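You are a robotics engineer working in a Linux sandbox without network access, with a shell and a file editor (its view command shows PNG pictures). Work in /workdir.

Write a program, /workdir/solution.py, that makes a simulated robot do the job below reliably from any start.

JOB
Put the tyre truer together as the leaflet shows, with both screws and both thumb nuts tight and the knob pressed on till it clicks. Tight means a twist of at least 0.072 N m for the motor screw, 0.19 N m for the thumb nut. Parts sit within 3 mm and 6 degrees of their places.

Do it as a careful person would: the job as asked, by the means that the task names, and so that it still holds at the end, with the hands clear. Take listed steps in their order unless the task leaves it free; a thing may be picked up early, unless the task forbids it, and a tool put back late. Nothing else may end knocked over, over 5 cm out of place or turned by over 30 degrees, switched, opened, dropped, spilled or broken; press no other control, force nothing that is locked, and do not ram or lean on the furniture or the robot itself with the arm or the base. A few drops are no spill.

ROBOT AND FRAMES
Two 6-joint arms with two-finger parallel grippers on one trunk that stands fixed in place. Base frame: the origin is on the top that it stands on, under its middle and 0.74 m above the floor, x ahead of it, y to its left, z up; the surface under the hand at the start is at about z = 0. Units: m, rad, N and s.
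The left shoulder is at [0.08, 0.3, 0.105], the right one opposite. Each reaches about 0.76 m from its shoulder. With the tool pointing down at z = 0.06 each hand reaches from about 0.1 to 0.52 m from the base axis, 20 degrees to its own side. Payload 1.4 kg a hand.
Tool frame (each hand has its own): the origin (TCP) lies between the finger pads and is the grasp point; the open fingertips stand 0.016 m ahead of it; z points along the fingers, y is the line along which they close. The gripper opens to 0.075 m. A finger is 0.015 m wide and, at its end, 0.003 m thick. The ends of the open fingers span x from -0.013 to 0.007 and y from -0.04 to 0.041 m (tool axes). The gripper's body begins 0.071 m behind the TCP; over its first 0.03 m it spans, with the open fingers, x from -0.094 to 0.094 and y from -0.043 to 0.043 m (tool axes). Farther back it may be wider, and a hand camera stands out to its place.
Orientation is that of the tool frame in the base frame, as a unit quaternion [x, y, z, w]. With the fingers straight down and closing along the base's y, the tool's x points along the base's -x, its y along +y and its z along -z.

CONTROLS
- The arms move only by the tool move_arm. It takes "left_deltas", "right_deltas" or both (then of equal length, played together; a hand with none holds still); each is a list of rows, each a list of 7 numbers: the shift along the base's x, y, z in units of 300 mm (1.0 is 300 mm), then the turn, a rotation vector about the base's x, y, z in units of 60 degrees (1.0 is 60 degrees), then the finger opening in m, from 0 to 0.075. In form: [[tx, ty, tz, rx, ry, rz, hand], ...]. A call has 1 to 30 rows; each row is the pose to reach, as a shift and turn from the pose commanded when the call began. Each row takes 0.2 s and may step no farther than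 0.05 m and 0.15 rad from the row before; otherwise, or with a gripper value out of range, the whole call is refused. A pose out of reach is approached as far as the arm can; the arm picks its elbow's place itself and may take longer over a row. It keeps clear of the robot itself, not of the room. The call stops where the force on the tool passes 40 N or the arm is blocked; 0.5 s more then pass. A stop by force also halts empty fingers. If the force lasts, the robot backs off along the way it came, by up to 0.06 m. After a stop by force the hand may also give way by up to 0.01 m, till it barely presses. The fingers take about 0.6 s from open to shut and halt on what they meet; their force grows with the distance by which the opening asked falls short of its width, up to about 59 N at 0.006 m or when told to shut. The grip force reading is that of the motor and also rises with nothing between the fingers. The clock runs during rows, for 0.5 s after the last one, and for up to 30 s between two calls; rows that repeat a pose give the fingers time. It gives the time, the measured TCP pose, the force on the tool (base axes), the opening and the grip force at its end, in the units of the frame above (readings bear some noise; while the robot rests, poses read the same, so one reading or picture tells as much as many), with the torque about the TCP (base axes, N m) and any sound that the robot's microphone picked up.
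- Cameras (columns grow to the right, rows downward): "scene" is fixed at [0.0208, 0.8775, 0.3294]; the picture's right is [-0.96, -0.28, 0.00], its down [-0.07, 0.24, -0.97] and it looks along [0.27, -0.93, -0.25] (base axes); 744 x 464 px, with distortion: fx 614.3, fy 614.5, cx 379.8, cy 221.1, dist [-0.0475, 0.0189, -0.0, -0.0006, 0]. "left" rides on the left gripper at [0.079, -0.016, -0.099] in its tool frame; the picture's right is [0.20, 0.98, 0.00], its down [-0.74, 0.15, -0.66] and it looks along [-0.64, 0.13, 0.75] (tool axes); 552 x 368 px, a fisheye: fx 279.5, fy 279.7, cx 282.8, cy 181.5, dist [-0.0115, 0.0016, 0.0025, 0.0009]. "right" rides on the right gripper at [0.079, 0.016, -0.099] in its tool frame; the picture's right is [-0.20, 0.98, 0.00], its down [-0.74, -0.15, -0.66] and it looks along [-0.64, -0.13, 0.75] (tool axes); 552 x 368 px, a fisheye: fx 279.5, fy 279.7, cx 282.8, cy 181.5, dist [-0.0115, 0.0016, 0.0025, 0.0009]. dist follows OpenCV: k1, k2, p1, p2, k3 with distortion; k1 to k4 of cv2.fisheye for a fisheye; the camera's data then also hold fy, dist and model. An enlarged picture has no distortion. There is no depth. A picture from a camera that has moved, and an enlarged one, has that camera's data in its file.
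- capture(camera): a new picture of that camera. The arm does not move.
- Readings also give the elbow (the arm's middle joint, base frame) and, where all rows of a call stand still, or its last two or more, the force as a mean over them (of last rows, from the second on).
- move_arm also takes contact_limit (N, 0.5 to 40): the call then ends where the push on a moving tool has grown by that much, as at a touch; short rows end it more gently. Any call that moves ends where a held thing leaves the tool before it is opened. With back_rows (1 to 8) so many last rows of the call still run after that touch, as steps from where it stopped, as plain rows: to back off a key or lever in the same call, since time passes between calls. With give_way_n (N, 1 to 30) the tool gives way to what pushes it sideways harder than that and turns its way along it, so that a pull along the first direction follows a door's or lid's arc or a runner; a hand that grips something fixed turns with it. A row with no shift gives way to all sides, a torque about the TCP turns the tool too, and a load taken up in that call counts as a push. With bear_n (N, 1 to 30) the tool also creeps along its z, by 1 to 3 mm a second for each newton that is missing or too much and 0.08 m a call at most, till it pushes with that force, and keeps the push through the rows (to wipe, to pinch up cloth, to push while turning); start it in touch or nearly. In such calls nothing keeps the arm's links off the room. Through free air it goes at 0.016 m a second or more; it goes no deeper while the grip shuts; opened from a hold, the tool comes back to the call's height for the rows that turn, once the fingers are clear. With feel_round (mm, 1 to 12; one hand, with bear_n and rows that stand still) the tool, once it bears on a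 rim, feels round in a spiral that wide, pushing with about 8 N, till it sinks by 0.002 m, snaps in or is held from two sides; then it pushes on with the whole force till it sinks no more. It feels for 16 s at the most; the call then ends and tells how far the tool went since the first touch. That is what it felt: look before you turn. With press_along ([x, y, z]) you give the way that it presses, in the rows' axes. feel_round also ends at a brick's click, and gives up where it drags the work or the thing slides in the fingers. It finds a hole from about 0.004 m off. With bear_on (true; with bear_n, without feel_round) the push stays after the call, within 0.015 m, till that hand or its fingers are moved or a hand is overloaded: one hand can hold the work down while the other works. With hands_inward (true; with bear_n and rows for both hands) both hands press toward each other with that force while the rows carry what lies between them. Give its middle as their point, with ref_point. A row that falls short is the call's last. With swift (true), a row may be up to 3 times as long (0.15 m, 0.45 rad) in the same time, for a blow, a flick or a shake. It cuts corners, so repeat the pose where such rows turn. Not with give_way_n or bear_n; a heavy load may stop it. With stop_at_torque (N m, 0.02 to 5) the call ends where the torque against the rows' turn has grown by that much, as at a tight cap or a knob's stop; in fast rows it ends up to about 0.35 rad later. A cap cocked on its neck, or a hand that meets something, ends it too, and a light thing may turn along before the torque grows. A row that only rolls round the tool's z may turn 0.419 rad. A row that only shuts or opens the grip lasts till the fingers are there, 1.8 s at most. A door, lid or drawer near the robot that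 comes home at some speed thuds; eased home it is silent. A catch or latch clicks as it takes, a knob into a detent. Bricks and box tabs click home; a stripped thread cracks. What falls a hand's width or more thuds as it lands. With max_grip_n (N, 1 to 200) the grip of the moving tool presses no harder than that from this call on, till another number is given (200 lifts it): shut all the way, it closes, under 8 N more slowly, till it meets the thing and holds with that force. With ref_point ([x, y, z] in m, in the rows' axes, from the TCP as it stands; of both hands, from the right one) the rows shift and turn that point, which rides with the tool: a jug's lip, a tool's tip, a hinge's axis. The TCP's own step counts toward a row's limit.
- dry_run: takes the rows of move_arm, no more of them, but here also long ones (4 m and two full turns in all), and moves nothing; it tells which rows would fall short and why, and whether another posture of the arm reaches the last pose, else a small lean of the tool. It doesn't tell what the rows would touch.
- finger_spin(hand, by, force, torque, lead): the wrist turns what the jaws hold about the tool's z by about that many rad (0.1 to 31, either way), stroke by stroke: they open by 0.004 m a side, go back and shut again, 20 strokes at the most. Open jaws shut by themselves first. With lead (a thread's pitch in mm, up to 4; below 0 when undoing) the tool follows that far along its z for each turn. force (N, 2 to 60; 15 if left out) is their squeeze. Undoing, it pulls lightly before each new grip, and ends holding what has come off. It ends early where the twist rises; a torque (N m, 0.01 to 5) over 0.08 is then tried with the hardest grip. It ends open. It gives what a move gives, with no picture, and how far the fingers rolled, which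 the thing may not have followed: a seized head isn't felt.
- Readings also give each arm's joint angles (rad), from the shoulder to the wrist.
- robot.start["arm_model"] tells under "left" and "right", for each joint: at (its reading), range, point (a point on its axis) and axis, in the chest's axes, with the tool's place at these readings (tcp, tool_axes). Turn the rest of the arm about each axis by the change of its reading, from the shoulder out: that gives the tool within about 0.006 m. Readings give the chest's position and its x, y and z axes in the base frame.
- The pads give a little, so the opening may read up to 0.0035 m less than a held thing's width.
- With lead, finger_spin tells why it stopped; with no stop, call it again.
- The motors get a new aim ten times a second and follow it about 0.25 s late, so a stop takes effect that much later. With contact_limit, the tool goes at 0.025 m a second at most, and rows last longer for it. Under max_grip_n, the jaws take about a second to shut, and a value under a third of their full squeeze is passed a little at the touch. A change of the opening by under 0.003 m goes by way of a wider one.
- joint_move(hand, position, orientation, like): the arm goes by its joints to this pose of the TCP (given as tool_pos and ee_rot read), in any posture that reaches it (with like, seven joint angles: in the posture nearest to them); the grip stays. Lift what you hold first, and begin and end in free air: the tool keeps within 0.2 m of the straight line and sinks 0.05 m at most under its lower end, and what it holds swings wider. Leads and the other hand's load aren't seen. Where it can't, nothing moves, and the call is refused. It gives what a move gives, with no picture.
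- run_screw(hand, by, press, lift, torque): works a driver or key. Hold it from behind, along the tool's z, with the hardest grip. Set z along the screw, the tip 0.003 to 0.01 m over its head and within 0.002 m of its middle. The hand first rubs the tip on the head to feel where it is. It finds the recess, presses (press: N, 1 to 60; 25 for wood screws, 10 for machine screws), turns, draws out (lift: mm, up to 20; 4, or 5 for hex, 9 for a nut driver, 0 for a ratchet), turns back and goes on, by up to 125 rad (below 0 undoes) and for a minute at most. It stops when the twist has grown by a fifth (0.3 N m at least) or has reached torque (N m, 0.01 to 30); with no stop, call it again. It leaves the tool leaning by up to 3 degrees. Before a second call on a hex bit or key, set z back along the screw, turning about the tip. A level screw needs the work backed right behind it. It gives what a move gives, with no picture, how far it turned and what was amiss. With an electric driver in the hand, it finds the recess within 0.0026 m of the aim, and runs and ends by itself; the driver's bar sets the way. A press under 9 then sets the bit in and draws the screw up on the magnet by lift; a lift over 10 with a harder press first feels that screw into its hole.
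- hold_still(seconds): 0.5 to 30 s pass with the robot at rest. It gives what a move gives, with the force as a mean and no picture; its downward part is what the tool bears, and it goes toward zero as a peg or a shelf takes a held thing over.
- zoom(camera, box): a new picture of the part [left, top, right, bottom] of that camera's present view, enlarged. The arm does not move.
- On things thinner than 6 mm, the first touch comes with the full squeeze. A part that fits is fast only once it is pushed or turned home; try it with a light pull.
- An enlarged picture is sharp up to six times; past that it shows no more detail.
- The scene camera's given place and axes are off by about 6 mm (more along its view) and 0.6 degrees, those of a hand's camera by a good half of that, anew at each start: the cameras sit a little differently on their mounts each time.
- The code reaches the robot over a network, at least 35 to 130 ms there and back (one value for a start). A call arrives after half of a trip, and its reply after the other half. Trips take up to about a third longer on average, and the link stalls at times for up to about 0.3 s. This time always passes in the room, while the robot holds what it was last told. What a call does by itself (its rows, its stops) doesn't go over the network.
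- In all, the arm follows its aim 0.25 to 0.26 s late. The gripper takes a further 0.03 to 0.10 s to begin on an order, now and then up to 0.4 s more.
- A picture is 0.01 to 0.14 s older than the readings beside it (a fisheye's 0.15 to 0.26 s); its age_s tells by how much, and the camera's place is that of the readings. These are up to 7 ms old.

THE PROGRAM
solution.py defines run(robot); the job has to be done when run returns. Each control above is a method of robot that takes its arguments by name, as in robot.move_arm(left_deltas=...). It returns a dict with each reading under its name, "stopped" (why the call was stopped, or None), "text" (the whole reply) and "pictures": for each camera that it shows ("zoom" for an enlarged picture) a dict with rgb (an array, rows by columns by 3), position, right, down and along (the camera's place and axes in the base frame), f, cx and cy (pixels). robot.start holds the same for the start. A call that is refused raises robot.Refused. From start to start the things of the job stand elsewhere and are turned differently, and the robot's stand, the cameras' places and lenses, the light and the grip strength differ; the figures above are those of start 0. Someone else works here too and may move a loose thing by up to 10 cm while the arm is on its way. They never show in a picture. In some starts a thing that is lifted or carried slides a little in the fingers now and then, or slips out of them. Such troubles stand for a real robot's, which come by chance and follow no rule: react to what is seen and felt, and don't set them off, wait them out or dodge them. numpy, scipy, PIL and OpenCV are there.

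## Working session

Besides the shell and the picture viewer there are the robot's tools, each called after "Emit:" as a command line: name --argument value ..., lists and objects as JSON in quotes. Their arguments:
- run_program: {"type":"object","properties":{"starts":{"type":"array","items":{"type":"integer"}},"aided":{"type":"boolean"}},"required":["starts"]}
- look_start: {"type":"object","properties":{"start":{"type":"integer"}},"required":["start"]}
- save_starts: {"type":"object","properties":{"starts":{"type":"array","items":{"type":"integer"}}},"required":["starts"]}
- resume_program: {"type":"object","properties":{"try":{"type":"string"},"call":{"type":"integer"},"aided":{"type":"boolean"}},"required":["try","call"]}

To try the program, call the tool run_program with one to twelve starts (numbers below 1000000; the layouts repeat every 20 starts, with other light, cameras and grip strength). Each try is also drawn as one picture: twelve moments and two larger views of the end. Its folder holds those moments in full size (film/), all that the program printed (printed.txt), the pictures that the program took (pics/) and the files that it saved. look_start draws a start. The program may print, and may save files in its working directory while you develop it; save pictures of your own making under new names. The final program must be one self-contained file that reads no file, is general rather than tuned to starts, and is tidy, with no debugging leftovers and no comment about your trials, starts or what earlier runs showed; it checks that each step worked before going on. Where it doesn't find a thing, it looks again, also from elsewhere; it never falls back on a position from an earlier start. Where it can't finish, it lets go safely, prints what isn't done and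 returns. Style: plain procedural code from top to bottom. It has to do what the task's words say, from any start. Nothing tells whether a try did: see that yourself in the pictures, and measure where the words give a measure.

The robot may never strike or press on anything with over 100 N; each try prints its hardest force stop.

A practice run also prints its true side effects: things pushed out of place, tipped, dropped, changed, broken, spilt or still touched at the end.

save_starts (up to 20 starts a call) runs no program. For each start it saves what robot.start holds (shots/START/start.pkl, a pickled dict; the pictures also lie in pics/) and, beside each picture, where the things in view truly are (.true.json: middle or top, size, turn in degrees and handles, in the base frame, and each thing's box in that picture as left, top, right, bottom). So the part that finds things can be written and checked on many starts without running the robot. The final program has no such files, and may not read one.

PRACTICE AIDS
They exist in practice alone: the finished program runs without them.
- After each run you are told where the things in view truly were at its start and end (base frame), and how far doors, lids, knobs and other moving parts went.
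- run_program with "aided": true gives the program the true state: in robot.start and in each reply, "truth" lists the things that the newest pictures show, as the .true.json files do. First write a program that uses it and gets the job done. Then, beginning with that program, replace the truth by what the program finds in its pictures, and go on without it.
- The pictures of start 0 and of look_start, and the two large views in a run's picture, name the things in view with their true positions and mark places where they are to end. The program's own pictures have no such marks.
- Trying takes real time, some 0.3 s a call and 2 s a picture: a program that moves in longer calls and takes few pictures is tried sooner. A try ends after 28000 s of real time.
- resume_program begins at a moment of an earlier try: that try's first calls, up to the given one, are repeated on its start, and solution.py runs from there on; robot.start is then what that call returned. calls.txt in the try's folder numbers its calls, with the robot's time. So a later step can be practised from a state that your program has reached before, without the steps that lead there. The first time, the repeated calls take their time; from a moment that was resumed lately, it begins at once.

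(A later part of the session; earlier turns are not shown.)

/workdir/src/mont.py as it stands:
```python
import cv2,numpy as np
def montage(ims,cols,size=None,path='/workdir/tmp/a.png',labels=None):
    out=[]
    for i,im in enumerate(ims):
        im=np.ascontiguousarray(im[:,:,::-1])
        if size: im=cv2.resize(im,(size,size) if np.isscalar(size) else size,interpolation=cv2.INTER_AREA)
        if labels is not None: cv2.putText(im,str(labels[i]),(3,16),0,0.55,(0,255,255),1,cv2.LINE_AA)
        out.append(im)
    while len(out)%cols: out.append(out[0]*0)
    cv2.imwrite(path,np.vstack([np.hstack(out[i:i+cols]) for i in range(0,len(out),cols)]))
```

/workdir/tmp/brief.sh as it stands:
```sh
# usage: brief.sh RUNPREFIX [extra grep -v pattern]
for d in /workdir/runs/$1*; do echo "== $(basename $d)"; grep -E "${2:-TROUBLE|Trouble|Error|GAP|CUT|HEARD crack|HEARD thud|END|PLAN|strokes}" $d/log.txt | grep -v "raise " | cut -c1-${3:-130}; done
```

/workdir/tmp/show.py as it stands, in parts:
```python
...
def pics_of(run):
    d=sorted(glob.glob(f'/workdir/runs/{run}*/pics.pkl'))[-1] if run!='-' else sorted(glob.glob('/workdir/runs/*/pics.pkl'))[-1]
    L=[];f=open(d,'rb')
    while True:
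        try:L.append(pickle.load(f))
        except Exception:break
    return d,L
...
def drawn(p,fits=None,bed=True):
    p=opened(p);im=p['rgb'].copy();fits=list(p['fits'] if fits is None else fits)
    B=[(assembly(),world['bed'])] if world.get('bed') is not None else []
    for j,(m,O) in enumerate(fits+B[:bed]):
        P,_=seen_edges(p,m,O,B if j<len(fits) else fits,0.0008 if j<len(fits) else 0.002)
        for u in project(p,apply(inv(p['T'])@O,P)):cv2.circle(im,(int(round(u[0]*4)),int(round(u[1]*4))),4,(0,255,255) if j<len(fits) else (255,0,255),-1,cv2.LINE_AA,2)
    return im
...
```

Emit:
run_program --starts '[20,21,22,23,24,25,26,27,28,29,30,31]'

```text
start 20: the program ran to its end; ended at 1938 s after 1160 calls; force stops 0; side effects: none; picture: runs/033_start20/film.png
truly, at the start (base frame, m): truer motor middle [0.389, 0.254, 0.027], turned 161.0 degrees; wheel spindle middle [0.475, -0.292, 0.021], turned -177.0 degrees; spindle clamp middle [0.195, 0.158, 0.013], turned 172.0 degrees; abrasive block middle [0.274, -0.212, 0.025], turned -9.0 degrees; motor screw middle [0.464, 0.151, 0.014], turned 57.0 degrees; motor screw middle [0.291, 0.353, 0.014], turned 135.0 degrees; thumb nut middle [0.357, -0.308, 0.013], turned -19.0 degrees; thumb nut middle [0.458, -0.184, 0.013], turned -9.0 degrees; speed knob middle [0.255, 0.203, 0.014], turned -146.0 degrees; stubby screwdriver middle [0.389, 0.371, 0.054], turned 76.0 degrees; truer bed middle [0.378, 0.075, 0.043], turned -90.0 degrees; truer work board middle [0.37, 0.075, 0.02], turned -90.0 degrees; truer leaflet middle [0.645, 0.058, 0.133], turned -91.0 degrees
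truly, at the end (base frame, m): truer motor middle [0.411, 0.04, 0.043], turned -90.0 degrees; wheel spindle middle [0.367, 0.074, 0.048], turned 90.0 degrees; spindle clamp middle [0.372, 0.074, 0.063], turned -90.0 degrees; abrasive block middle [0.343, 0.075, 0.041], turned -90.0 degrees; motor screw middle [0.43, 0.056, 0.023], turned 54.0 degrees; motor screw middle [0.43, 0.016, 0.023], turned 110.0 degrees; thumb nut middle [0.377, 0.1, 0.08], turned -21.0 degrees; thumb nut middle [0.377, 0.048, 0.08], turned 3.0 degrees; speed knob middle [0.417, 0.131, 0.05], turned 78.0 degrees; stubby screwdriver middle [0.388, 0.371, 0.054], turned 23.0 degrees; truer work board middle [0.37, 0.075, 0.02], turned -90.0 degrees; truer bed middle [0.378, 0.074, 0.043], turned -90.0 degrees

start 21: the program ran to its end; ended at 1815 s after 1029 calls; force stops 0; side effects: none; picture: runs/033_start21/film.png
truly, at the start (base frame, m): truer motor middle [0.424, 0.092, 0.027], turned -116.0 degrees; wheel spindle middle [0.434, -0.346, 0.021], turned 173.0 degrees; spindle clamp middle [0.434, -0.229, 0.016], turned -99.0 degrees; abrasive block middle [0.218, -0.372, 0.025], turned -63.0 degrees; motor screw middle [0.26, 0.244, 0.014], turned 44.0 degrees; thumb nut middle [0.206, -0.012, 0.013], turned 77.0 degrees; thumb nut middle [0.343, -0.348, 0.013], turned 126.0 degrees; speed knob middle [0.167, -0.086, 0.014], turned -151.0 degrees; stubby screwdriver middle [0.339, 0.221, 0.054], turned 76.0 degrees; truer bed middle [0.328, -0.075, 0.043], turned -90.0 degrees; truer work board middle [0.32, -0.075, 0.02], turned -90.0 degrees; truer leaflet middle [0.592, -0.075, 0.133], turned -90.0 degrees
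truly, at the end (base frame, m): truer motor middle [0.362, -0.109, 0.043], turned -88.0 degrees; wheel spindle middle [0.318, -0.076, 0.048], turned 91.0 degrees; spindle clamp middle [0.322, -0.077, 0.063], turned -90.0 degrees; abrasive block middle [0.293, -0.077, 0.041], turned -89.0 degrees; motor screw middle [0.381, -0.094, 0.023], turned -179.0 degrees; motor screw middle [0.381, -0.134, 0.023], turned -174.0 degrees; thumb nut middle [0.327, -0.05, 0.08], turned -2.0 degrees; thumb nut middle [0.328, -0.102, 0.08], turned 35.0 degrees; speed knob middle [0.367, -0.019, 0.05], turned 150.0 degrees; stubby screwdriver middle [0.337, 0.221, 0.054], turned 23.0 degrees; truer bed middle [0.329, -0.076, 0.043], turned -89.0 degrees; truer work board middle [0.32, -0.075, 0.02], turned -90.0 degrees

start 22: the program ran to its end; ended at 2087 s after 1349 calls; force stops 0; side effects: none; picture: runs/033_start22/film.png
truly, at the start (base frame, m): truer motor middle [0.459, 0.155, 0.027], turned 45.0 degrees; wheel spindle middle [0.488, -0.146, 0.021], turned -88.0 degrees; spindle clamp middle [0.229, -0.284, 0.016], turned 153.0 degrees; abrasive block middle [0.188, -0.138, 0.024], turned -152.0 degrees; motor screw middle [0.511, 0.081, 0.014], turned 45.0 degrees; thumb nut middle [0.256, 0.077, 0.013], turned -94.0 degrees; thumb nut middle [0.425, -0.424, 0.013], turned 68.0 degrees; speed knob middle [0.283, 0.258, 0.014], turned -144.0 degrees; stubby screwdriver middle [0.389, 0.271, 0.054], turned 76.0 degrees; truer bed middle [0.378, -0.025, 0.043], turned -90.0 degrees; truer work board middle [0.37, -0.025, 0.02], turned -90.0 degrees; truer leaflet middle [0.645, 0.002, 0.133], turned -90.0 degrees
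truly, at the end (base frame, m): truer motor middle [0.409, -0.059, 0.043], turned -89.0 degrees; wheel spindle middle [0.366, -0.026, 0.048], turned -90.0 degrees; spindle clamp middle [0.371, -0.026, 0.063], turned -90.0 degrees; abrasive block middle [0.341, -0.026, 0.041], turned -90.0 degrees; motor screw middle [0.429, -0.044, 0.023], turned -15.0 degrees; motor screw middle [0.428, -0.084, 0.023], turned 21.0 degrees; thumb nut middle [0.376, 0.0, 0.08], turned -112.0 degrees; thumb nut middle [0.376, -0.052, 0.08], turned 96.0 degrees; speed knob middle [0.416, 0.031, 0.05], turned 5.0 degrees; stubby screwdriver middle [0.387, 0.272, 0.054], turned 22.0 degrees; red tape gun middle [0.199, 0.792, 0.029], turned 2.0 degrees; truer bed middle [0.377, -0.026, 0.043], turned -90.0 degrees; truer work board middle [0.369, -0.024, 0.02], turned -90.0 degrees

start 23: the program ran to its end; ended at 1802 s after 1013 calls; force stops 0; side effects: none; picture: runs/033_start23/film.png
truly, at the start (base frame, m): truer motor middle [0.284, 0.218, 0.027], turned -28.0 degrees; wheel spindle middle [0.483, -0.254, 0.021], turned 49.0 degrees; spindle clamp middle [0.27, -0.246, 0.016], turned -33.0 degrees; abrasive block middle [0.459, -0.383, 0.025], turned 68.0 degrees; motor screw middle [0.375, 0.114, 0.014], turned 92.0 degrees; motor screw middle [0.52, 0.145, 0.014], turned 63.0 degrees; thumb nut middle [0.234, -0.137, 0.013], turned 95.0 degrees; thumb nut middle [0.504, -0.014, 0.013], turned 73.0 degrees; speed knob middle [0.221, 0.142, 0.014], turned 84.0 degrees; stubby screwdriver middle [0.388, 0.271, 0.054], turned 64.0 degrees; truer bed middle [0.378, -0.025, 0.043], turned -90.0 degrees; truer work board middle [0.37, -0.025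, 0.02], turned -90.0 degrees; truer leaflet middle [0.642, -0.025, 0.133], turned -90.0 degrees
truly, at the end (base frame, m): truer motor middle [0.41, -0.059, 0.043], turned -88.0 degrees; wheel spindle middle [0.367, -0.026, 0.048], turned 91.0 degrees; spindle clamp middle [0.371, -0.025, 0.063], turned -90.0 degrees; abrasive block middle [0.342, -0.026, 0.041], turned -90.0 degrees; motor screw middle [0.429, -0.043, 0.023], turned 167.0 degrees; motor screw middle [0.43, -0.083, 0.023], turned -136.0 degrees; thumb nut middle [0.376, -0.051, 0.08], turned 68.0 degrees; thumb nut middle [0.376, 0.001, 0.08], turned 68.0 degrees; speed knob middle [0.416, 0.032, 0.05], turned -68.0 degrees; stubby screwdriver middle [0.387, 0.271, 0.054], turned 24.0 degrees; red tape gun middle [0.199, 0.792, 0.029], turned 2.0 degrees; truer bed middle [0.377, -0.025, 0.043], turned -90.0 degrees; truer work board middle [0.37, -0.025, 0.02], turned -90.0 degrees

start 24: the program ran to its end; ended at 1138 s after 719 calls; force stops 0; side effects: none; picture: runs/033_start24/film.png
truly, at the start (base frame, m): truer motor middle [0.449, 0.046, 0.027], turned -132.0 degrees; wheel spindle middle [0.433, -0.27, 0.021], turned -117.0 degrees; spindle clamp middle [0.233, -0.396, 0.016], turned -137.0 degrees; abrasive block middle [0.462, -0.471, 0.025], turned 71.0 degrees; motor screw middle [0.247, 0.058, 0.014], turned 121.0 degrees; motor screw middle [0.345, 0.048, 0.014], turned 99.0 degrees; thumb nut middle [0.375, -0.004, 0.013], turned -27.0 degrees; thumb nut middle [0.354, -0.262, 0.013], turned 125.0 degrees; speed knob middle [0.377, 0.044, 0.014], turned 76.0 degrees; stubby screwdriver middle [0.389, 0.171, 0.054], turned 76.0 degrees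; truer bed middle [0.378, -0.125, 0.043], turned -90.0 degrees; truer work board middle [0.37, -0.125, 0.02], turned -90.0 degrees; truer leaflet middle [0.642, -0.125, 0.133], turned -90.0 degrees; red tape gun middle [0.199, 0.692, 0.029], turned 2.0 degrees
truly, at the end (base frame, m): truer motor middle [0.411, -0.159, 0.043], turned -89.0 degrees; wheel spindle middle [0.43, -0.268, 0.021], turned -117.0 degrees; spindle clamp middle [0.233, -0.396, 0.016], turned -137.0 degrees; abrasive block middle [0.462, -0.471, 0.025], turned 71.0 degrees; motor screw middle [0.256, -0.014, 0.009], turned 149.0 degrees; motor screw middle [0.43, -0.143, 0.023], turned 42.0 degrees; thumb nut middle [0.375, -0.004, 0.013], turned -27.0 degrees; thumb nut middle [0.354, -0.262, 0.013], turned 125.0 degrees; speed knob middle [0.417, -0.068, 0.05], turned -149.0 degrees; stubby screwdriver middle [0.388, 0.171, 0.054], turned 50.0 degrees; truer bed middle [0.378, -0.125, 0.043], turned -90.0 degrees; truer work board middle [0.37, -0.125, 0.02], turned -90.0 degrees; red tape gun middle [0.199, 0.692, 0.029], turned 2.0 degrees

start 25: the program ran to its end; ended at 1141 s after 704 calls; force stops 0; side effects: none; picture: runs/033_start25/film.png
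truly, at the start (base frame, m): truer motor middle [0.351, 0.213, 0.027], turned -170.0 degrees; wheel spindle middle [0.157, 0.045, 0.021], turned -106.0 degrees; spindle clamp middle [0.26, -0.216, 0.016], turned -117.0 degrees; abrasive block middle [0.427, -0.088, 0.025], turned -121.0 degrees; motor screw middle [0.438, 0.043, 0.014], turned -66.0 degrees; motor screw middle [0.262, 0.401, 0.014], turned 30.0 degrees; thumb nut middle [0.429, 0.19, 0.013], turned 155.0 degrees; thumb nut middle [0.167, -0.186, 0.013], turned 144.0 degrees; speed knob middle [0.406, 0.327, 0.014], turned -104.0 degrees; stubby screwdriver middle [0.339, 0.371, 0.054], turned 76.0 degrees; truer bed middle [0.328, 0.075, 0.043], turned -90.0 degrees; truer work board middle [0.32, 0.075, 0.02], turned -90.0 degrees; truer leaflet middle [0.592, 0.075, 0.133], turned -90.0 degrees
truly, at the end (base frame, m): truer motor middle [0.361, 0.04, 0.043], turned -90.0 degrees; wheel spindle middle [0.317, 0.075, 0.048], turned -90.0 degrees; spindle clamp middle [0.26, -0.216, 0.016], turned -117.0 degrees; abrasive block middle [0.427, -0.088, 0.025], turned -121.0 degrees; motor screw middle [0.381, 0.056, 0.023], turned -154.0 degrees; motor screw middle [0.38, 0.016, 0.023], turned -54.0 degrees; thumb nut middle [0.429, 0.19, 0.013], turned 155.0 degrees; thumb nut middle [0.167, -0.186, 0.013], turned 144.0 degrees; speed knob middle [0.368, 0.131, 0.05], turned 136.0 degrees; stubby screwdriver middle [0.338, 0.371, 0.054], turned 31.0 degrees; truer work board middle [0.32, 0.075, 0.02], turned -90.0 degrees; truer bed middle [0.329, 0.074, 0.043], turned -90.0 degrees

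start 26: the program ran to its end; ended at 1296 s after 822 calls; force stops 0; side effects: truer nut0 is still touched; picture: runs/033_start26/film.png
truly, at the start (base frame, m): truer motor middle [0.382, 0.135, 0.027], turned 170.0 degrees; wheel spindle middle [0.351, -0.231, 0.021], turned -71.0 degrees; spindle clamp middle [0.238, -0.261, 0.016], turned -119.0 degrees; abrasive block middle [0.453, -0.337, 0.025], turned 27.0 degrees; motor screw middle [0.482, 0.163, 0.014], turned -66.0 degrees; motor screw middle [0.262, 0.047, 0.014], turned -97.0 degrees; thumb nut middle [0.493, -0.211, 0.013], turned -19.0 degrees; thumb nut middle [0.399, -0.436, 0.013], turned -116.0 degrees; speed knob middle [0.197, 0.135, 0.011], turned -101.0 degrees; stubby screwdriver middle [0.389, 0.271, 0.054], turned 76.0 degrees; truer bed middle [0.378, -0.025, 0.043], turned -90.0 degrees; truer work board middle [0.37, -0.025, 0.02], turned -90.0 degrees; truer leaflet middle [0.648, -0.012, 0.133], turned -91.0 degrees
truly, at the end (base frame, m): truer motor middle [0.411, -0.059, 0.043], turned -89.0 degrees; wheel spindle middle [0.367, -0.026, 0.048], turned -90.0 degrees; spindle clamp middle [0.372, -0.026, 0.064], turned -90.0 degrees; abrasive block middle [0.453, -0.337, 0.025], turned 27.0 degrees; motor screw middle [0.431, -0.083, 0.023], turned 59.0 degrees; motor screw middle [0.43, -0.043, 0.023], turned -161.0 degrees; thumb nut middle [0.377, 0.001, 0.099], turned 10.0 degrees; thumb nut middle [0.377, 0.0, 0.085], turned -52.0 degrees; speed knob middle [0.417, 0.032, 0.05], turned 108.0 degrees; truer bed middle [0.378, -0.026, 0.043], turned -90.0 degrees; truer work board middle [0.37, -0.025, 0.02], turned -90.0 degrees; stubby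 screwdriver middle [0.387, 0.271, 0.054], turned 23.0 degrees; truer leaflet middle [0.648, -0.012, 0.133], turned -91.0 degrees; red tape gun middle [0.199, 0.792, 0.029], turned 2.0 degrees

start 27: the program ran to its end; ended at 231 s after 219 calls; force stops 0; side effects: truer motor is still touched; truer screw0 is still touched; picture: runs/033_start27/film.png
truly, at the start (base frame, m): truer motor middle [0.203, 0.075, 0.027], turned 62.0 degrees; wheel spindle middle [0.39, -0.128, 0.021], turned 2.0 degrees; spindle clamp middle [0.36, -0.2, 0.016], turned 14.0 degrees; abrasive block middle [0.277, -0.273, 0.025], turned -76.0 degrees; motor screw middle [0.344, 0.305, 0.014], turned -151.0 degrees; thumb nut middle [0.495, -0.176, 0.013], turned 21.0 degrees; thumb nut middle [0.087, -0.083, 0.007], turned 23.0 degrees; speed knob middle [0.441, 0.171, 0.014], turned 5.0 degrees; stubby screwdriver middle [0.387, 0.317, 0.054], turned 66.0 degrees; truer bed middle [0.378, 0.025, 0.043], turned -90.0 degrees; truer work board middle [0.37, 0.025, 0.02], turned -90.0 degrees; truer leaflet middle [0.642, 0.025, 0.133], turned -90.0 degrees
truly, at the end (base frame, m): truer motor middle [0.41, -0.009, 0.044], turned -88.0 degrees; wheel spindle middle [0.39, -0.124, 0.021], turned 2.0 degrees; spindle clamp middle [0.36, -0.2, 0.016], turned 14.0 degrees; abrasive block middle [0.276, -0.273, 0.025], turned -76.0 degrees; motor screw middle [0.421, 0.015, 0.045], turned -15.0 degrees; thumb nut middle [0.495, -0.176, 0.013], turned 21.0 degrees; thumb nut middle [0.087, -0.083, 0.007], turned 23.0 degrees; speed knob middle [0.417, 0.082, 0.05], turned -85.0 degrees; truer bed middle [0.378, 0.025, 0.043], turned -90.0 degrees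; truer work board middle [0.37, 0.025, 0.02], turned -90.0 degrees; truer leaflet middle [0.642, 0.025, 0.133], turned -90.0 degrees; stubby screwdriver middle [0.387, 0.317, 0.054], turned 66.0 degrees

start 28: the program ran to its end; ended at 1936 s after 1116 calls; force stops 0; side effects: none; picture: runs/033_start28/film.png
truly, at the start (base frame, m): truer motor middle [0.223, 0.22, 0.027], turned 156.0 degrees; wheel spindle middle [0.477, -0.19, 0.021], turned -152.0 degrees; spindle clamp middle [0.37, -0.215, 0.016], turned 60.0 degrees; abrasive block middle [0.463, -0.326, 0.025], turned 2.0 degrees; motor screw middle [0.319, 0.348, 0.014], turned 174.0 degrees; motor screw middle [0.255, 0.137, 0.014], turned -104.0 degrees; thumb nut middle [0.197, -0.175, 0.009], turned 122.0 degrees; thumb nut middle [0.219, 0.048, 0.013], turned -61.0 degrees; speed knob middle [0.255, 0.34, 0.014], turned -112.0 degrees; stubby screwdriver middle [0.389, 0.321, 0.054], turned 76.0 degrees; truer bed middle [0.378, 0.025, 0.043], turned -90.0 degrees; truer work board middle [0.37, 0.025, 0.02], turned -90.0 degrees; truer leaflet middle [0.642, 0.025, 0.133], turned -90.0 degrees
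truly, at the end (base frame, m): truer motor middle [0.41, -0.008, 0.043], turned -89.0 degrees; wheel spindle middle [0.366, 0.025, 0.048], turned 90.0 degrees; spindle clamp middle [0.371, 0.025, 0.063], turned -90.0 degrees; abrasive block middle [0.341, 0.026, 0.041], turned -90.0 degrees; motor screw middle [0.429, -0.033, 0.023], turned 152.0 degrees; motor screw middle [0.429, 0.007, 0.023], turned 45.0 degrees; thumb nut middle [0.376, -0.001, 0.08], turned 13.0 degrees; thumb nut middle [0.376, 0.051, 0.08], turned 117.0 degrees; speed knob middle [0.416, 0.082, 0.05], turned -165.0 degrees; stubby screwdriver middle [0.388, 0.321, 0.054], turned 23.0 degrees; truer work board middle [0.37, 0.025, 0.02], turned -90.0 degrees; truer bed middle [0.377, 0.025, 0.043], turned -90.0 degrees; red tape gun middle [0.199, 0.842, 0.029], turned 2.0 degrees

start 29: the program ran to its end; ended at 1886 s after 1049 calls; force stops 0; side effects: none; picture: runs/033_start29/film.png
truly, at the start (base frame, m): truer motor middle [0.416, 0.141, 0.027], turned 16.0 degrees; wheel spindle middle [0.17, -0.156, 0.021], turned 57.0 degrees; spindle clamp middle [0.359, -0.443, 0.016], turned 22.0 degrees; abrasive block middle [0.376, -0.363, 0.025], turned 168.0 degrees; motor screw middle [0.425, -0.067, 0.014], turned -137.0 degrees; motor screw middle [0.227, -0.024, 0.014], turned -71.0 degrees; thumb nut middle [0.192, -0.02, 0.013], turned -106.0 degrees; thumb nut middle [0.18, -0.329, 0.013], turned -86.0 degrees; speed knob middle [0.2, 0.148, 0.014], turned -17.0 degrees; stubby screwdriver middle [0.339, 0.221, 0.054], turned 76.0 degrees; truer bed middle [0.328, -0.075, 0.043], turned -90.0 degrees; truer work board middle [0.32, -0.075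, 0.02], turned -90.0 degrees; truer leaflet middle [0.592, -0.075, 0.133], turned -90.0 degrees
truly, at the end (base frame, m): truer motor middle [0.361, -0.109, 0.043], turned -89.0 degrees; wheel spindle middle [0.318, -0.075, 0.048], turned 90.0 degrees; spindle clamp middle [0.322, -0.076, 0.063], turned -90.0 degrees; abrasive block middle [0.293, -0.076, 0.041], turned -90.0 degrees; motor screw middle [0.38, -0.094, 0.023], turned 51.0 degrees; motor screw middle [0.38, -0.134, 0.023], turned 147.0 degrees; thumb nut middle [0.327, -0.05, 0.08], turned 10.0 degrees; thumb nut middle [0.327, -0.102, 0.08], turned 132.0 degrees; speed knob middle [0.367, -0.019, 0.05], turned 58.0 degrees; stubby screwdriver middle [0.337, 0.221, 0.054], turned 22.0 degrees; truer bed middle [0.328, -0.076, 0.043], turned -90.0 degrees; truer work board middle [0.32, -0.075, 0.02], turned -90.0 degrees; red tape gun middle [0.149, 0.742, 0.029], turned 2.0 degrees

start 30: the program ran to its end; ended at 1997 s after 1168 calls; force stops 0; side effects: none; picture: runs/033_start30/film.png
truly, at the start (base frame, m): truer motor middle [0.421, 0.266, 0.027], turned 174.0 degrees; wheel spindle middle [0.138, -0.076, 0.016], turned 25.0 degrees; spindle clamp middle [0.274, -0.36, 0.016], turned 123.0 degrees; abrasive block middle [0.425, -0.261, 0.025], turned -147.0 degrees; motor screw middle [0.473, -0.062, 0.014], turned -179.0 degrees; motor screw middle [0.327, 0.224, 0.014], turned -11.0 degrees; thumb nut middle [0.236, -0.223, 0.013], turned -114.0 degrees; thumb nut middle [0.202, -0.157, 0.013], turned 103.0 degrees; speed knob middle [0.349, 0.178, 0.014], turned -90.0 degrees; stubby screwdriver middle [0.339, 0.321, 0.054], turned 76.0 degrees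; truer bed middle [0.328, 0.025, 0.043], turned -90.0 degrees; truer work board middle [0.32, 0.025, 0.02], turned -90.0 degrees; truer leaflet middle [0.592, 0.025, 0.133], turned -90.0 degrees
truly, at the end (base frame, m): truer motor middle [0.359, -0.009, 0.043], turned -89.0 degrees; wheel spindle middle [0.316, 0.024, 0.048], turned -90.0 degrees; spindle clamp middle [0.32, 0.024, 0.063], turned -90.0 degrees; abrasive block middle [0.291, 0.024, 0.041], turned -90.0 degrees; motor screw middle [0.378, -0.034, 0.023], turned 156.0 degrees; motor screw middle [0.379, 0.006, 0.023], turned -35.0 degrees; thumb nut middle [0.326, 0.05, 0.08], turned 11.0 degrees; thumb nut middle [0.325, -0.002, 0.08], turned 22.0 degrees; speed knob middle [0.366, 0.081, 0.05], turned 180.0 degrees; stubby screwdriver middle [0.337, 0.321, 0.054], turned 23.0 degrees; truer work board middle [0.32, 0.025, 0.02], turned -90.0 degrees; truer bed middle [0.327, 0.024, 0.043], turned -90.0 degrees

start 31: the program ran to its end; ended at 2047 s after 1176 calls; force stops 0; side effects: none; picture: runs/033_start31/film.png
truly, at the start (base frame, m): truer motor middle [0.402, 0.222, 0.027], turned -4.0 degrees; wheel spindle middle [0.383, -0.226, 0.021], turned -46.0 degrees; spindle clamp middle [0.285, -0.253, 0.016], turned -63.0 degrees; abrasive block middle [0.506, -0.254, 0.025], turned -76.0 degrees; motor screw middle [0.386, 0.269, 0.014], turned -155.0 degrees; motor screw middle [0.268, 0.004, 0.014], turned 133.0 degrees; thumb nut middle [0.395, -0.334, 0.013], turned 95.0 degrees; thumb nut middle [0.262, 0.071, 0.013], turned 165.0 degrees; speed knob middle [0.244, 0.151, 0.014], turned 46.0 degrees; stubby screwdriver middle [0.389, 0.371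, 0.054], turned 76.0 degrees; truer bed middle [0.378, 0.075, 0.043], turned -90.0 degrees; truer work board middle [0.37, 0.075, 0.02], turned -90.0 degrees; truer leaflet middle [0.647, 0.06, 0.133], turned -89.0 degrees
truly, at the end (base frame, m): truer motor middle [0.409, 0.041, 0.043], turned -91.0 degrees; wheel spindle middle [0.366, 0.075, 0.048], turned -91.0 degrees; spindle clamp middle [0.37, 0.075, 0.063], turned -91.0 degrees; abrasive block middle [0.341, 0.076, 0.041], turned -91.0 degrees; motor screw middle [0.427, 0.016, 0.023], turned -116.0 degrees; motor screw middle [0.428, 0.056, 0.023], turned 121.0 degrees; thumb nut middle [0.376, 0.101, 0.08], turned 129.0 degrees; thumb nut middle [0.375, 0.049, 0.08], turned -145.0 degrees; speed knob middle [0.416, 0.131, 0.05], turned -45.0 degrees; stubby screwdriver middle [0.387, 0.371, 0.054], turned 23.0 degrees; truer work board middle [0.37, 0.075, 0.02], turned -90.0 degrees; truer bed middle [0.376, 0.075, 0.043], turned -91.0 degrees
```

```bash
cd /workdir
sh tmp/brief.sh 033 "TROUBLE|Trouble|Error|GAP|CUT|HEARD crack|HEARD thud|END|snugged" 150 | grep -v "torque grew"
```

```text
== 033_start20
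431 CUT stopped in row 13 (left hand): the held thing left the tool; the commanded pose is now the measured one {} aim [-0.55  0.64 -0.67 -0.08  0.02 
431 GAP 0.0 [407.44 238.64 142.16]
431 TROUBLE the motor slipped out of the fingers
1221   snugged True height 0.23 free 0.06
1777   snugged True height 0.21 free 0.03
2427   snugged True height 0.14 free 0.06
2853   snugged True height 0.03 free 0.06
2974 TROUBLE the block is not on its pins
3207 TROUBLE no block was found
3476 TROUBLE no block was found
<run_path>.Trouble: no block was found
3476 END t 1937.9 cpu 97.55
== 033_start21
1079   snugged True height -0.0 free 0.06
1665   snugged True height -0.24 free 0.06
2243   snugged True height 0.45 free 0.06
2658   snugged True height 0.52 free 0.03
2781 TROUBLE the block is not on its pins
3044 TROUBLE no block was found
3312 TROUBLE no block was found
<run_path>.Trouble: no block was found
3312 END t 1815.3 cpu 81.85
== 033_start22
1103   snugged True height 0.1 free 0.06
1671   snugged True height -0.04 free 0.05
2263   snugged True height -0.29 free 0.04
2374 CUT None {'right hand out of reach, approached as far as the arm can': 'row 5 (row 5: joint 4 at its end (1 is at the shoulder); short by 0.004 m
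2764   snugged False height 1.41 free 0.06
2876   snugged False height 1.59 free 0.06
3059   snugged False height 0.58 free 0.06
3128   snugged False height 0.48 free 0.06
3191   snugged False height 0.42 free 0.06
3249   snugged True height 0.27 free 0.06
3330 TROUBLE the block is not on its pins
3599 TROUBLE no block was found
3816 TROUBLE no block was found
<run_path>.Trouble: no block was found
3816 END t 2087.4 cpu 86.68
== 033_start23
1049   snugged True height 0.02 free 0.05
1595   snugged True height -0.16 free 0.06
2194   snugged True height 0.38 free 0.05
2628   snugged True height 0.33 free 0.06
2730 TROUBLE the block is not on its pins
2994 TROUBLE no block was found
3230 TROUBLE no block was found
<run_path>.Trouble: no block was found
3230 END t 1801.7 cpu 76.09
== 033_start24
537 TROUBLE the screw is not where it was
1473   snugged True height 0.09 free 0.05
1477 TROUBLE no screw was found
1784 TROUBLE no screw was found
2095 TROUBLE no screw was found
<run_path>.Trouble: no screw was found
2095 END t 1137.8 cpu 75.86
== 033_start25
1015   snugged True height 0.17 free 0.05
1532   snugged True height 0.05 free 0.04
1618 TROUBLE the spindle is not on its pins
1924 TROUBLE no spindle was found
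2198 TROUBLE no spindle was found
<run_path>.Trouble: no spindle was found
2198 END t 1140.7 cpu 66.41
== 033_start26
1073   snugged True height -0.04 free 0.05
1633   snugged True height -0.04 free 0.04
1818 TROUBLE the nut is not where it was
2020 TROUBLE the nut is not on its pins
2539 TROUBLE the nut would not go in
<run_path>.Trouble: the nut would not go in
2539 END t 1296.3 cpu 67.93
== 033_start27
493 CUT None {'left hand out of reach, approached as far as the arm can': 'row 3 (row 3: joint 4 at its end (1 is at the shoulder); short by 0.005 m a
498 CUT None {'left hand out of reach, approached as far as the arm can': 'row 1 (row 1: joint 4 at its end (1 is at the shoulder); short by 0.006 m a
508 CUT None {'left hand out of reach, approached as far as the arm can': 'row 1 (row 1: joint 4 at its end (1 is at the shoulder); short by 0.006 m a
516 CUT None {'left hand out of reach, approached as far as the arm can': 'row 1 (row 1: joint 4 at its end (1 is at the shoulder); short by 0.008 m a
524 CUT None {'left hand out of reach, approached as far as the arm can': 'row 1 (row 1: joint 4 at its end (1 is at the shoulder); short by 0.005 m a
534 CUT None {'left hand out of reach, approached as far as the arm can': 'row 3 (row 3: joint 4 at its end (1 is at the shoulder); short by 0.007 m a
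543 CUT None {'left hand out of reach, approached as far as the arm can': 'row 1 (row 1: joint 4 at its end (1 is at the shoulder); short by 0.012 m a
551 CUT None {'left hand out of reach, approached as far as the arm can': 'row 1 (row 1: joint 4 at its end (1 is at the shoulder); short by 0.01 m an
559 CUT None {'left hand out of reach, approached as far as the arm can': 'row 1 (row 1: joint 4 at its end (1 is at the shoulder); short by 0.012 m a
568 CUT None {'left hand out of reach, approached as far as the arm can': 'row 1 (row 1: joint 4 at its end (1 is at the shoulder); short by 0.015 m a
577 CUT None {'left hand out of reach, approached as far as the arm can': 'row 1 (row 1: joint 4 at its end (1 is at the shoulder); short by 0.012 m a
587 CUT None {'left hand out of reach, approached as far as the arm can': 'row 1 (row 1: joint 4 at its end (1 is at the shoulder); short by 0.015 m a
598 CUT None {'left hand out of reach, approached as far as the arm can': 'row 1 (row 1: joint 4 at its end (1 is at the shoulder); short by 0.017 m a
606 CUT None {'left hand out of reach, approached as far as the arm can': 'row 1 (row 1: joint 4 at its end (1 is at the shoulder); short by 0.014 m a
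614 CUT None {'left hand out of reach, approached as far as the arm can': 'row 1 (row 1: joint 4 at its end (1 is at the shoulder); short by 0.017 m a
625 CUT None {'left hand out of reach, approached as far as the arm can': 'row 3 (row 3: joint 4 at its end (1 is at the shoulder); short by 0.017 m a
634 CUT None {'left hand out of reach, approached as far as the arm can': 'row 3 (row 3: joint 4 at its end (1 is at the shoulder); short by 0.015 m a
645 CUT None {'left hand out of reach, approached as far as the arm can': 'row 3 (row 3: joint 4 at its end (1 is at the shoulder); short by 0.017 m a
654 CUT None {'left hand out of reach, approached as far as the arm can': 'row 3 (row 3: joint 4 at its end (1 is at the shoulder); short by 0.018 m a
662 CUT None {'left hand out of reach, approached as far as the arm can': 'row 3 (row 3: joint 4 at its end (1 is at the shoulder); short by 0.019 m a
669 TROUBLE a pose is out of reach
671 CUT None {'left hand out of reach, approached as far as the arm can': 'row 1 (row 1: joint 4 at its end (1 is at the shoulder); short by 0.008 m a
<run_path>.Trouble: a pose is out of reach
<run_path>.Trouble: the arm was stopped on its way
671 END t 230.7 cpu 25.6
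== 033_start28
178 TROUBLE the knob is not where it was
1092   snugged True height 0.07 free 0.06
1604   snugged True height 0.23 free 0.04
2316   snugged True height 0.65 free 0.04
2737   snugged True height -0.08 free 0.06
2859 TROUBLE the block is not on its pins
3110 TROUBLE no block was found
3382 TROUBLE no block was found
<run_path>.Trouble: no block was found
3382 END t 1935.5 cpu 89.39
== 033_start29
1129   snugged True height -0.01 free 0.07
1719   snugged True height -0.13 free 0.06
2403   snugged True height 0.31 free 0.07
2827   snugged True height 0.32 free 0.05
2908 TROUBLE the block is not on its pins
3165 TROUBLE no block was found
3461 TROUBLE no block was found
<run_path>.Trouble: no block was found
3461 END t 1885.7 cpu 84.34
== 033_start30
259 TROUBLE the motor is not where it was
436 CUT stopped in row 9 (left hand): the held thing left the tool; the commanded pose is now the measured one {} aim [-0.73  0.59 -0.66 -0.09  0.07  
436 GAP 0.0 [411.   335.48 139.42]
436 TROUBLE the motor slipped out of the fingers
1243   snugged True height -0.01 free 0.04
1758   snugged True height 0.16 free 0.06
2414   snugged False height 0.76 free 0.06
2465   snugged True height 0.32 free 0.06
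2893   snugged True height 0.2 free 0.04
2970 TROUBLE the block is not on its pins
3204 TROUBLE no block was found
3477 TROUBLE no block was found
<run_path>.Trouble: no block was found
3477 END t 1997.4 cpu 98.74
== 033_start31
1178   snugged True height 0.0 free 0.07
1719   snugged True height -0.62 free 0.06
2440   snugged True height 0.4 free 0.04
2861   snugged True height 0.28 free 0.05
2990 TROUBLE the block is not on its pins
3256 TROUBLE no block was found
3526 TROUBLE no block was found
<run_path>.Trouble: no block was found
3526 END t 2046.8 cpu 89.7
```

```bash
cd /workdir && for s in 20 21 23 29; do grep -B14 "block is not on" runs/033_start$s/log.txt | grep "try\|pushed\|over seat\|bed \[" | cut -c1-120; echo; done; grep -B8 "spindle is not on" runs/033_start25/log.txt | cut -c1-120;  grep -B22 "nut is not on" runs/033_start26/log.txt | cut -c1-120
cat > tmp/seat.py <<'E'
import sys
sys.argv=[sys.argv[0]]+sys.argv[1:]
from show import *
ims=[];lab=[]
for run in sys.argv[1:]:
    d,L=pics_of('033_start'+run);S=[p for p in L if p['tag']=='seat']
    ims.append(drawn(S[-1]));lab.append(run)
montage(ims,3,size=500,labels=lab)
E
cd tmp && python seat.py 20 21 23 29 25 26
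```

```text
2934       bed [0.1  0.07 0.27] 0.72
2953       bed [ 0.02 -0.08 -0.43] 0.68
2961       bed [-0.12  0.07  0.59] 0.69
2961     try 0 [-1.36  0.61 -6.02 -1.5   5.05  0.99] F [ 1.1 -0.9 -0.3]
2967       bed [-0.05  0.   -0.2 ] 0.7
2967     pushed 0.0 3.49 F [-0.6 -0.8  0.1]
2974       bed [ 0.03 -0.07  0.8 ] 0.67
2974     over seat [-0.11 -0.   -0.32 -3.34 -1.06 -3.61] 0.28

2739       bed [-0.02  0.14  1.42] 0.72
2758       bed [ 0.18 -0.1  -1.36] 0.68
2766       bed [-0.14 -0.    0.7 ] 0.66
2766     try 0 [-1.17 -0.16 -6.41  1.97  1.24 -1.2 ] F [ 0.5  1.1 -0.3]
2772       bed [ 0.06  0.09 -0.2 ] 0.65
2772     pushed 0.0 2.71 F [-0.4  0.2  0.4]
2781       bed [-0.13 -0.03 -0.16] 0.66
2781     over seat [-0.03  0.   -0.16  2.67  0.43  1.05] 0.26

2687       bed [ 0.01  0.14 -2.54] 0.67
2706       bed [0.11 0.04 0.15] 0.65
2715       bed [-0.06 -0.12 -0.6 ] 0.65
2715     try 0 [-1.28 -0.19 -2.55  0.75  3.67  2.33] F [1.2 1.3 0.4]
2721       bed [ 0.01 -0.06 -0.05] 0.65
2721     pushed 0.0 4.81 F [-0.6 -0.1 -1.2]
2730       bed [0.03 0.14 0.58] 0.65
2730     over seat [-0.   -0.04 -0.21  2.39 -2.86  3.78] 0.26

2865       bed [-0.01 -0.01  1.5 ] 0.68
2883       bed [ 0.13 -0.09  0.49] 0.67
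2893       bed [ 0.03 -0.05 -0.46] 0.67
2893     try 0 [-1.29 -0.29 -5.92  0.47  6.28 -0.96] F [-0.3  1.3  1.1]
2900       bed [-0.01  0.01 -0.08] 0.68
2900     pushed 0.0 3.39 F [-0.2  1.7  0.4]
2908       bed [0.13 0.02 0.24] 0.66
2908     over seat [ -0.02  -0.01  -0.35   1.49 -10.37   2.22] 0.3

1601       in hand [-0.04  0.13  0.05  0.15  0.22  2.99] 0.65
1601       bed [-0.04 -0.   -0.53] 0.7
1601     try 0 [ 0.1   0.65 -5.23 -4.22  0.37 -0.43] F [-0.1 -0.4  1.4]
1608       in hand [-0.06  0.09  0.06  3.54  0.53  2.49] 0.64
1608       bed [-0.04 -0.02  0.02] 0.71
1608     pushed 0.0 0.37 F [ 1.4 -0.4  1.5]
1618       bed [-0.09 -0.03 -2.  ] 0.68
1618     over seat [ 0.02  0.28 -1.15 -9.43  8.97 -3.36] 0.37
1618 TROUBLE the spindle is not on its pins
1959       bed [ 0.14 -0.07  1.73] 0.77
1964     line up [  1.51  -0.21   0.36   4.09  -4.12 -17.56]
1970     line up [ 0.03  0.18  1.44  3.11 -2.72 -4.79]
1974       in hand [ 0.43  0.07 -0.6   3.48  2.88  0.54] 0.8
1974       bed [ 0.08  0.03 -0.07] 0.74
1983       in hand [ 0.37  0.07 -0.58  4.05  1.56  0.63] 0.82
1984       bed [-0.13 -0.01 -0.01] 0.72
1984     try 0 [ 0.66 -1.08  1.06  8.25 -9.42 -0.24] F [2.6 1.3 3.3]
1993       in hand [ 0.43  0.04 -0.52  3.15  2.77  0.49] 0.82
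1993       bed [0.14 0.02 0.04] 0.75
1993     try 1 [-1.36  1.49  0.97 10.33 -8.22  1.33] F [3.7 1.9 4.2]
2003       in hand [ 0.34  0.05 -0.53  6.02 -3.39  0.96] 0.81
2003       bed [-0.05 -0.15 -0.76] 0.74
2003     try 2 [-0.    0.65 -1.26 -6.06  1.13 -2.44] F [1.8 2.9 0.4]
2009       in hand [ 0.34  0.01 -0.52  7.18 -5.7   1.16] 0.82
2009       bed [-0.04  0.   -0.18] 0.73
2009     pushed 0.0 5.73 F [1.7 2.6 2.5]
2012 strokes left 195.0 lean 0.1 yaw 67.85
2015   travel right z 0.13 to [ 250. -420.  170.] t 974.4
2017   travel left z 0.12 to [370.24  -8.91 116.67] t 979.0
2020       bed [-0.32 -0.18  2.02] 0.72
2020     over seat [-0.08 -0.02  4.06  0.    0.    0.  ] 0.31
2020 TROUBLE the nut is not on its pins
```

View /workdir/tmp/a.png

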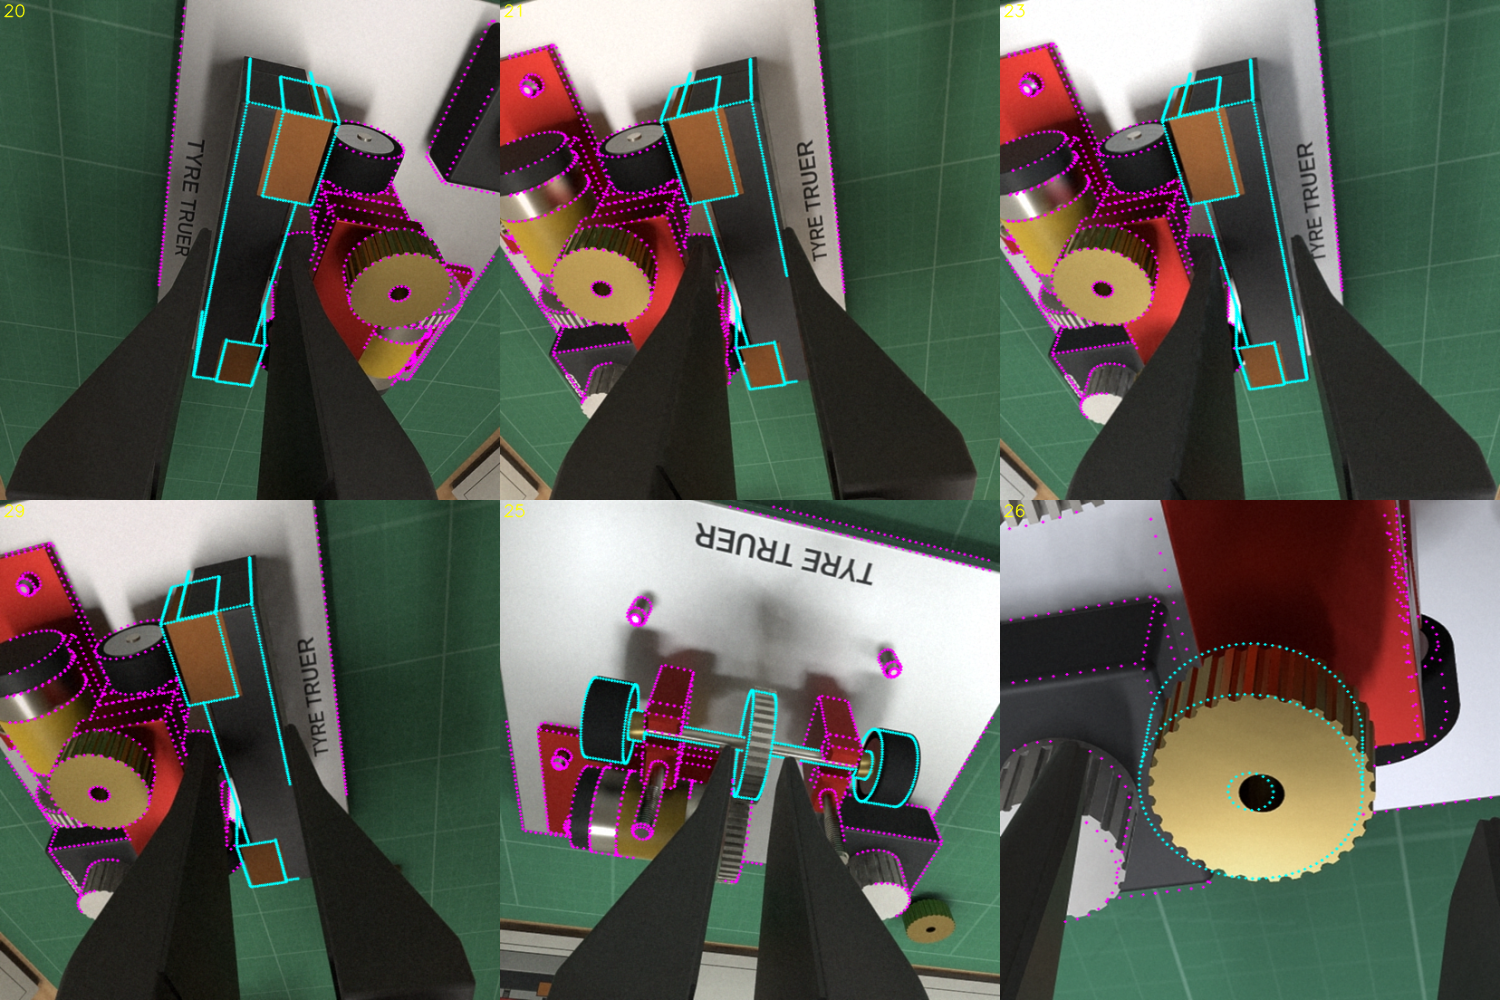

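```bash
cd /workdir && grep -B9 -A3 "screw is not where" runs/033_start24/log.txt | cut -c1-140; grep "found screw" runs/033_start24/log.txt; echo; grep -A60 "PLAN screw" runs/033_start27/log.txt | grep -v "bed \[\|in hand" | cut -c1-260 | head -40
```

```text
506       in hand [-0.37 -0.29  0.19  1.3  -3.96  4.72] 0.78
506       bed [-0.09 -0.03  0.05] 0.73
506     pushed 0.0 0.51 F [ 0.3 -1.5  0.3]
522       bed [ 0.11  0.07 -0.81] 0.74
522     over seat [ 0.49 -0.26  0.19 -2.33  7.86  5.52] 0.76
523 CHECKPOINT step2 call 166 t 218.0 pic 48 cpu 20.62
524 PLAN screw right 0 0.2 1.3 stage False t 218.0
532   travel right z 0.12 to [251.42  59.46  42.5 ] t 223.5
537     look screw [-0.62 -3.89 -0.   -0.   -0.    0.  ] 0.0 True
537 TROUBLE the screw is not where it was
543   travel right z 0.08 to [ 250. -420.  170.] t 229.9
545   travel left z 0.17 to [330. 240. 170.] t 232.3
551   travel left z 0.17 to [440. 260. 170.] t 234.3
157 found screw 0.83 (array([251.42,  59.46,   6.  ]), 0, 0)
158 found screw 0.8 (array([349.97,  49.87,   6.  ]), 0, 0)
680 found screw 0.79 (array([350.04,  49.77,   6.  ]), 0, 0)
681 found screw 0.45 (array([ 548.73, -242.09,   -0.  ]), 1, 42)
789 found screw 0.48 (array([ 547.37, -234.51,   -0.7 ]), 0, 5)
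890 found screw 0.51 (array([543.53,  64.78,   2.4 ]), 0, 33)
1585 found screw 0.43 (array([ 546.08, -241.43,   -0.21]), 0, 30)
1686 found screw 0.42 (array([ 543.98, -236.73,   -0.11]), 0, 10)
1784 found screw 0.51 (array([539.46,  62.9 ,   6.76]), -1, 35)
1893 found screw 0.46 (array([ 548.89, -242.4 ,    0.3 ]), 0, 43)
1995 found screw 0.43 (array([ 549.1 , -241.52,    1.3 ]), 0, 46)
2095 found screw 0.5 (array([543.91,  66.94,   1.92]), 0, 32)

421 PLAN screw left 0 1.0 2.0 stage False t 174.3
425   travel right z 0.11 to [ 250.   -401.83  170.  ] t 178.8
431   travel left z 0.14 to [325.8  288.55  94.5 ] t 184.2
436     look screw [-0.41 -0.48 -0.    0.    0.   -0.  ] 0.78 True
440     line up [-1.26  2.03 -1.55  2.06  6.6   6.28]
450     look screw [ 0.01  0.13 -0.    0.    0.   -0.  ] 0.92 True
450     at grasp [-0.14 -0.15 -0.61  0.12  2.5  -1.98]
453   gripped screw 7.7 58.9
475   travel left z 0.13 to [411.26  -9.61  74.38] t 202.1
491     line up [-20.89  11.24   7.45  58.84  81.33  -5.05]
493 CUT None {'left hand out of reach, approached as far as the arm can': 'row 3 (row 3: joint 4 at its end (1 is at the shoulder); short by 0.005 m and 0.035 rad)'} aim [-0.62  1.02 -1.03  0.    0.04  1.02] read [-0.62  0.99 -1.   -0.18  0.03  1.03]
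497     line up [-23.4   12.4   -8.76  64.65  96.71 -10.85]
498 CUT None {'left hand out of reach, approached as far as the arm can': 'row 1 (row 1: joint 4 at its end (1 is at the shoulder); short by 0.006 m and 0.035 rad)'} aim [-0.62  1.   -0.97 -0.05  0.04  1.01] read [-0.62  0.97 -0.95 -0.16  0.03  1.03]
501     line up [-14.13   6.14  -6.66  40.24  61.81  -9.9 ]
508 CUT None {'left hand out of reach, approached as far as the arm can': 'row 1 (row 1: joint 4 at its end (1 is at the shoulder); short by 0.006 m and 0.035 rad)'} aim [-0.62  0.98 -0.85 -0.13  0.04  1.  ] read [-0.62  0.95 -0.9  -0.16  0.03  1.02]
515     try 0 [  8.17  -1.15  10.52 -16.65 -37.16   8.84] F [ 5.1 -4.8 -1.2]
516 CUT None {'left hand out of reach, approached as far as the arm can': 'row 1 (row 1: joint 4 at its end (1 is at the shoulder); short by 0.008 m and 0.052 rad)'} aim [-0.63  0.98 -0.85 -0.12  0.03  1.  ] read [-0.62  0.93 -0.87 -0.15  0.03  1.02]
522     try 1 [  0.84   3.64  10.93  -3.43 -20.28   2.39] F [ 3.7 -2.9 -0.6]
524 CUT None {'left hand out of reach, approached as far as the arm can': 'row 1 (row 1: joint 4 at its end (1 is at the shoulder); short by 0.005 m and 0.035 rad)'} aim [-0.65  0.98 -0.89 -0.06  0.02  1.02] read [-0.63  0.92 -0.83 -0.15  0.03  1.02]
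530     try 2 [  0.24  11.54  -1.52  36.95 -89.6   -2.71] F [-6.9  5.  -5.5]
534 CUT None {'left hand out of reach, approached as far as the arm can': 'row 3 (row 3: joint 4 at its end (1 is at the shoulder); short by 0.007 m and 0.105 rad)'} aim None read [-0.63  0.91 -0.83 -0.14  0.03  1.02]
541     try 3 [   1.54   10.78    0.01   29.78 -101.21   -2.65] F [-4.3  3.1 -3.9]
543 CUT None {'left hand out of reach, approached as far as the arm can': 'row 1 (row 1: joint 4 at its end (1 is at the shoulder); short by 0.012 m and 0.122 rad)'} aim None read [-0.63  0.91 -0.83 -0.15  0.03  1.02]
549     try 4 [  1.11  10.25   0.17  24.14 -99.19  -6.82] F [-4.3  3.1 -3. ]
551 CUT None {'left hand out of reach, approached as far as the arm can': 'row 1 (row 1: joint 4 at its end (1 is at the shoulder); short by 0.01 m and 0.105 rad)'} aim None read [-0.63  0.91 -0.82 -0.15  0.03  1.02]
556     try 5 [ -0.04  11.99   0.2   32.54 -94.13  -0.6 ] F [-9.1  6.9 -5.2]
559 CUT None {'left hand out of reach, approached as far as the arm can': 'row 1 (row 1: joint 4 at its end (1 is at the shoulder); short by 0.012 m and 0.122 rad)'} aim None read [-0.63  0.91 -0.82 -0.15  0.03  1.02]
565     try 6 [ -0.13  11.94   0.23  32.79 -92.89   0.16] F [ 0.7  0.1 -1.7]
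568 CUT None {'left hand out of reach, approached as far as the arm can': 'row 1 (row 1: joint 4 at its end (1 is at the shoulder); short by 0.015 m and 0.122 rad)'} aim None read [-0.63  0.91 -0.82 -0.14  0.03  1.02]
574     try 7 [ -0.15  11.91   0.24  33.15 -90.46   0.94] F [ 2.2 -1.5 -0.8]
577 CUT None {'left hand out of reach, approached as far as the arm can': 'row 1 (row 1: joint 4 at its end (1 is at the shoulder); short by 0.012 m and 0.105 rad)'} aim None read [-0.62  0.91 -0.82 -0.14  0.02  1.02]
585     try 8 [ -0.16  11.63   0.22  22.39 -90.14   2.72] F [-6.4  5.9 -3.9]
587 CUT None {'left hand out of reach, approached as far as the arm can': 'row 1 (row 1: joint 4 at its end (1 is at the shoulder); short by 0.015 m and 0.122 rad)'} aim None read [-0.62  0.91 -0.82 -0.14  0.02  1.02]
595     try 9 [ -0.13  11.59   0.18  24.22 -89.65   2.66] F [-0.1  0.8 -2.1]
598 CUT None {'left hand out of reach, approached as far as the arm can': 'row 1 (row 1: joint 4 at its end (1 is at the shoulder); short by 0.017 m and 0.122 rad)'} aim None read [-0.62  0.91 -0.83 -0.14  0.02  1.02]
```

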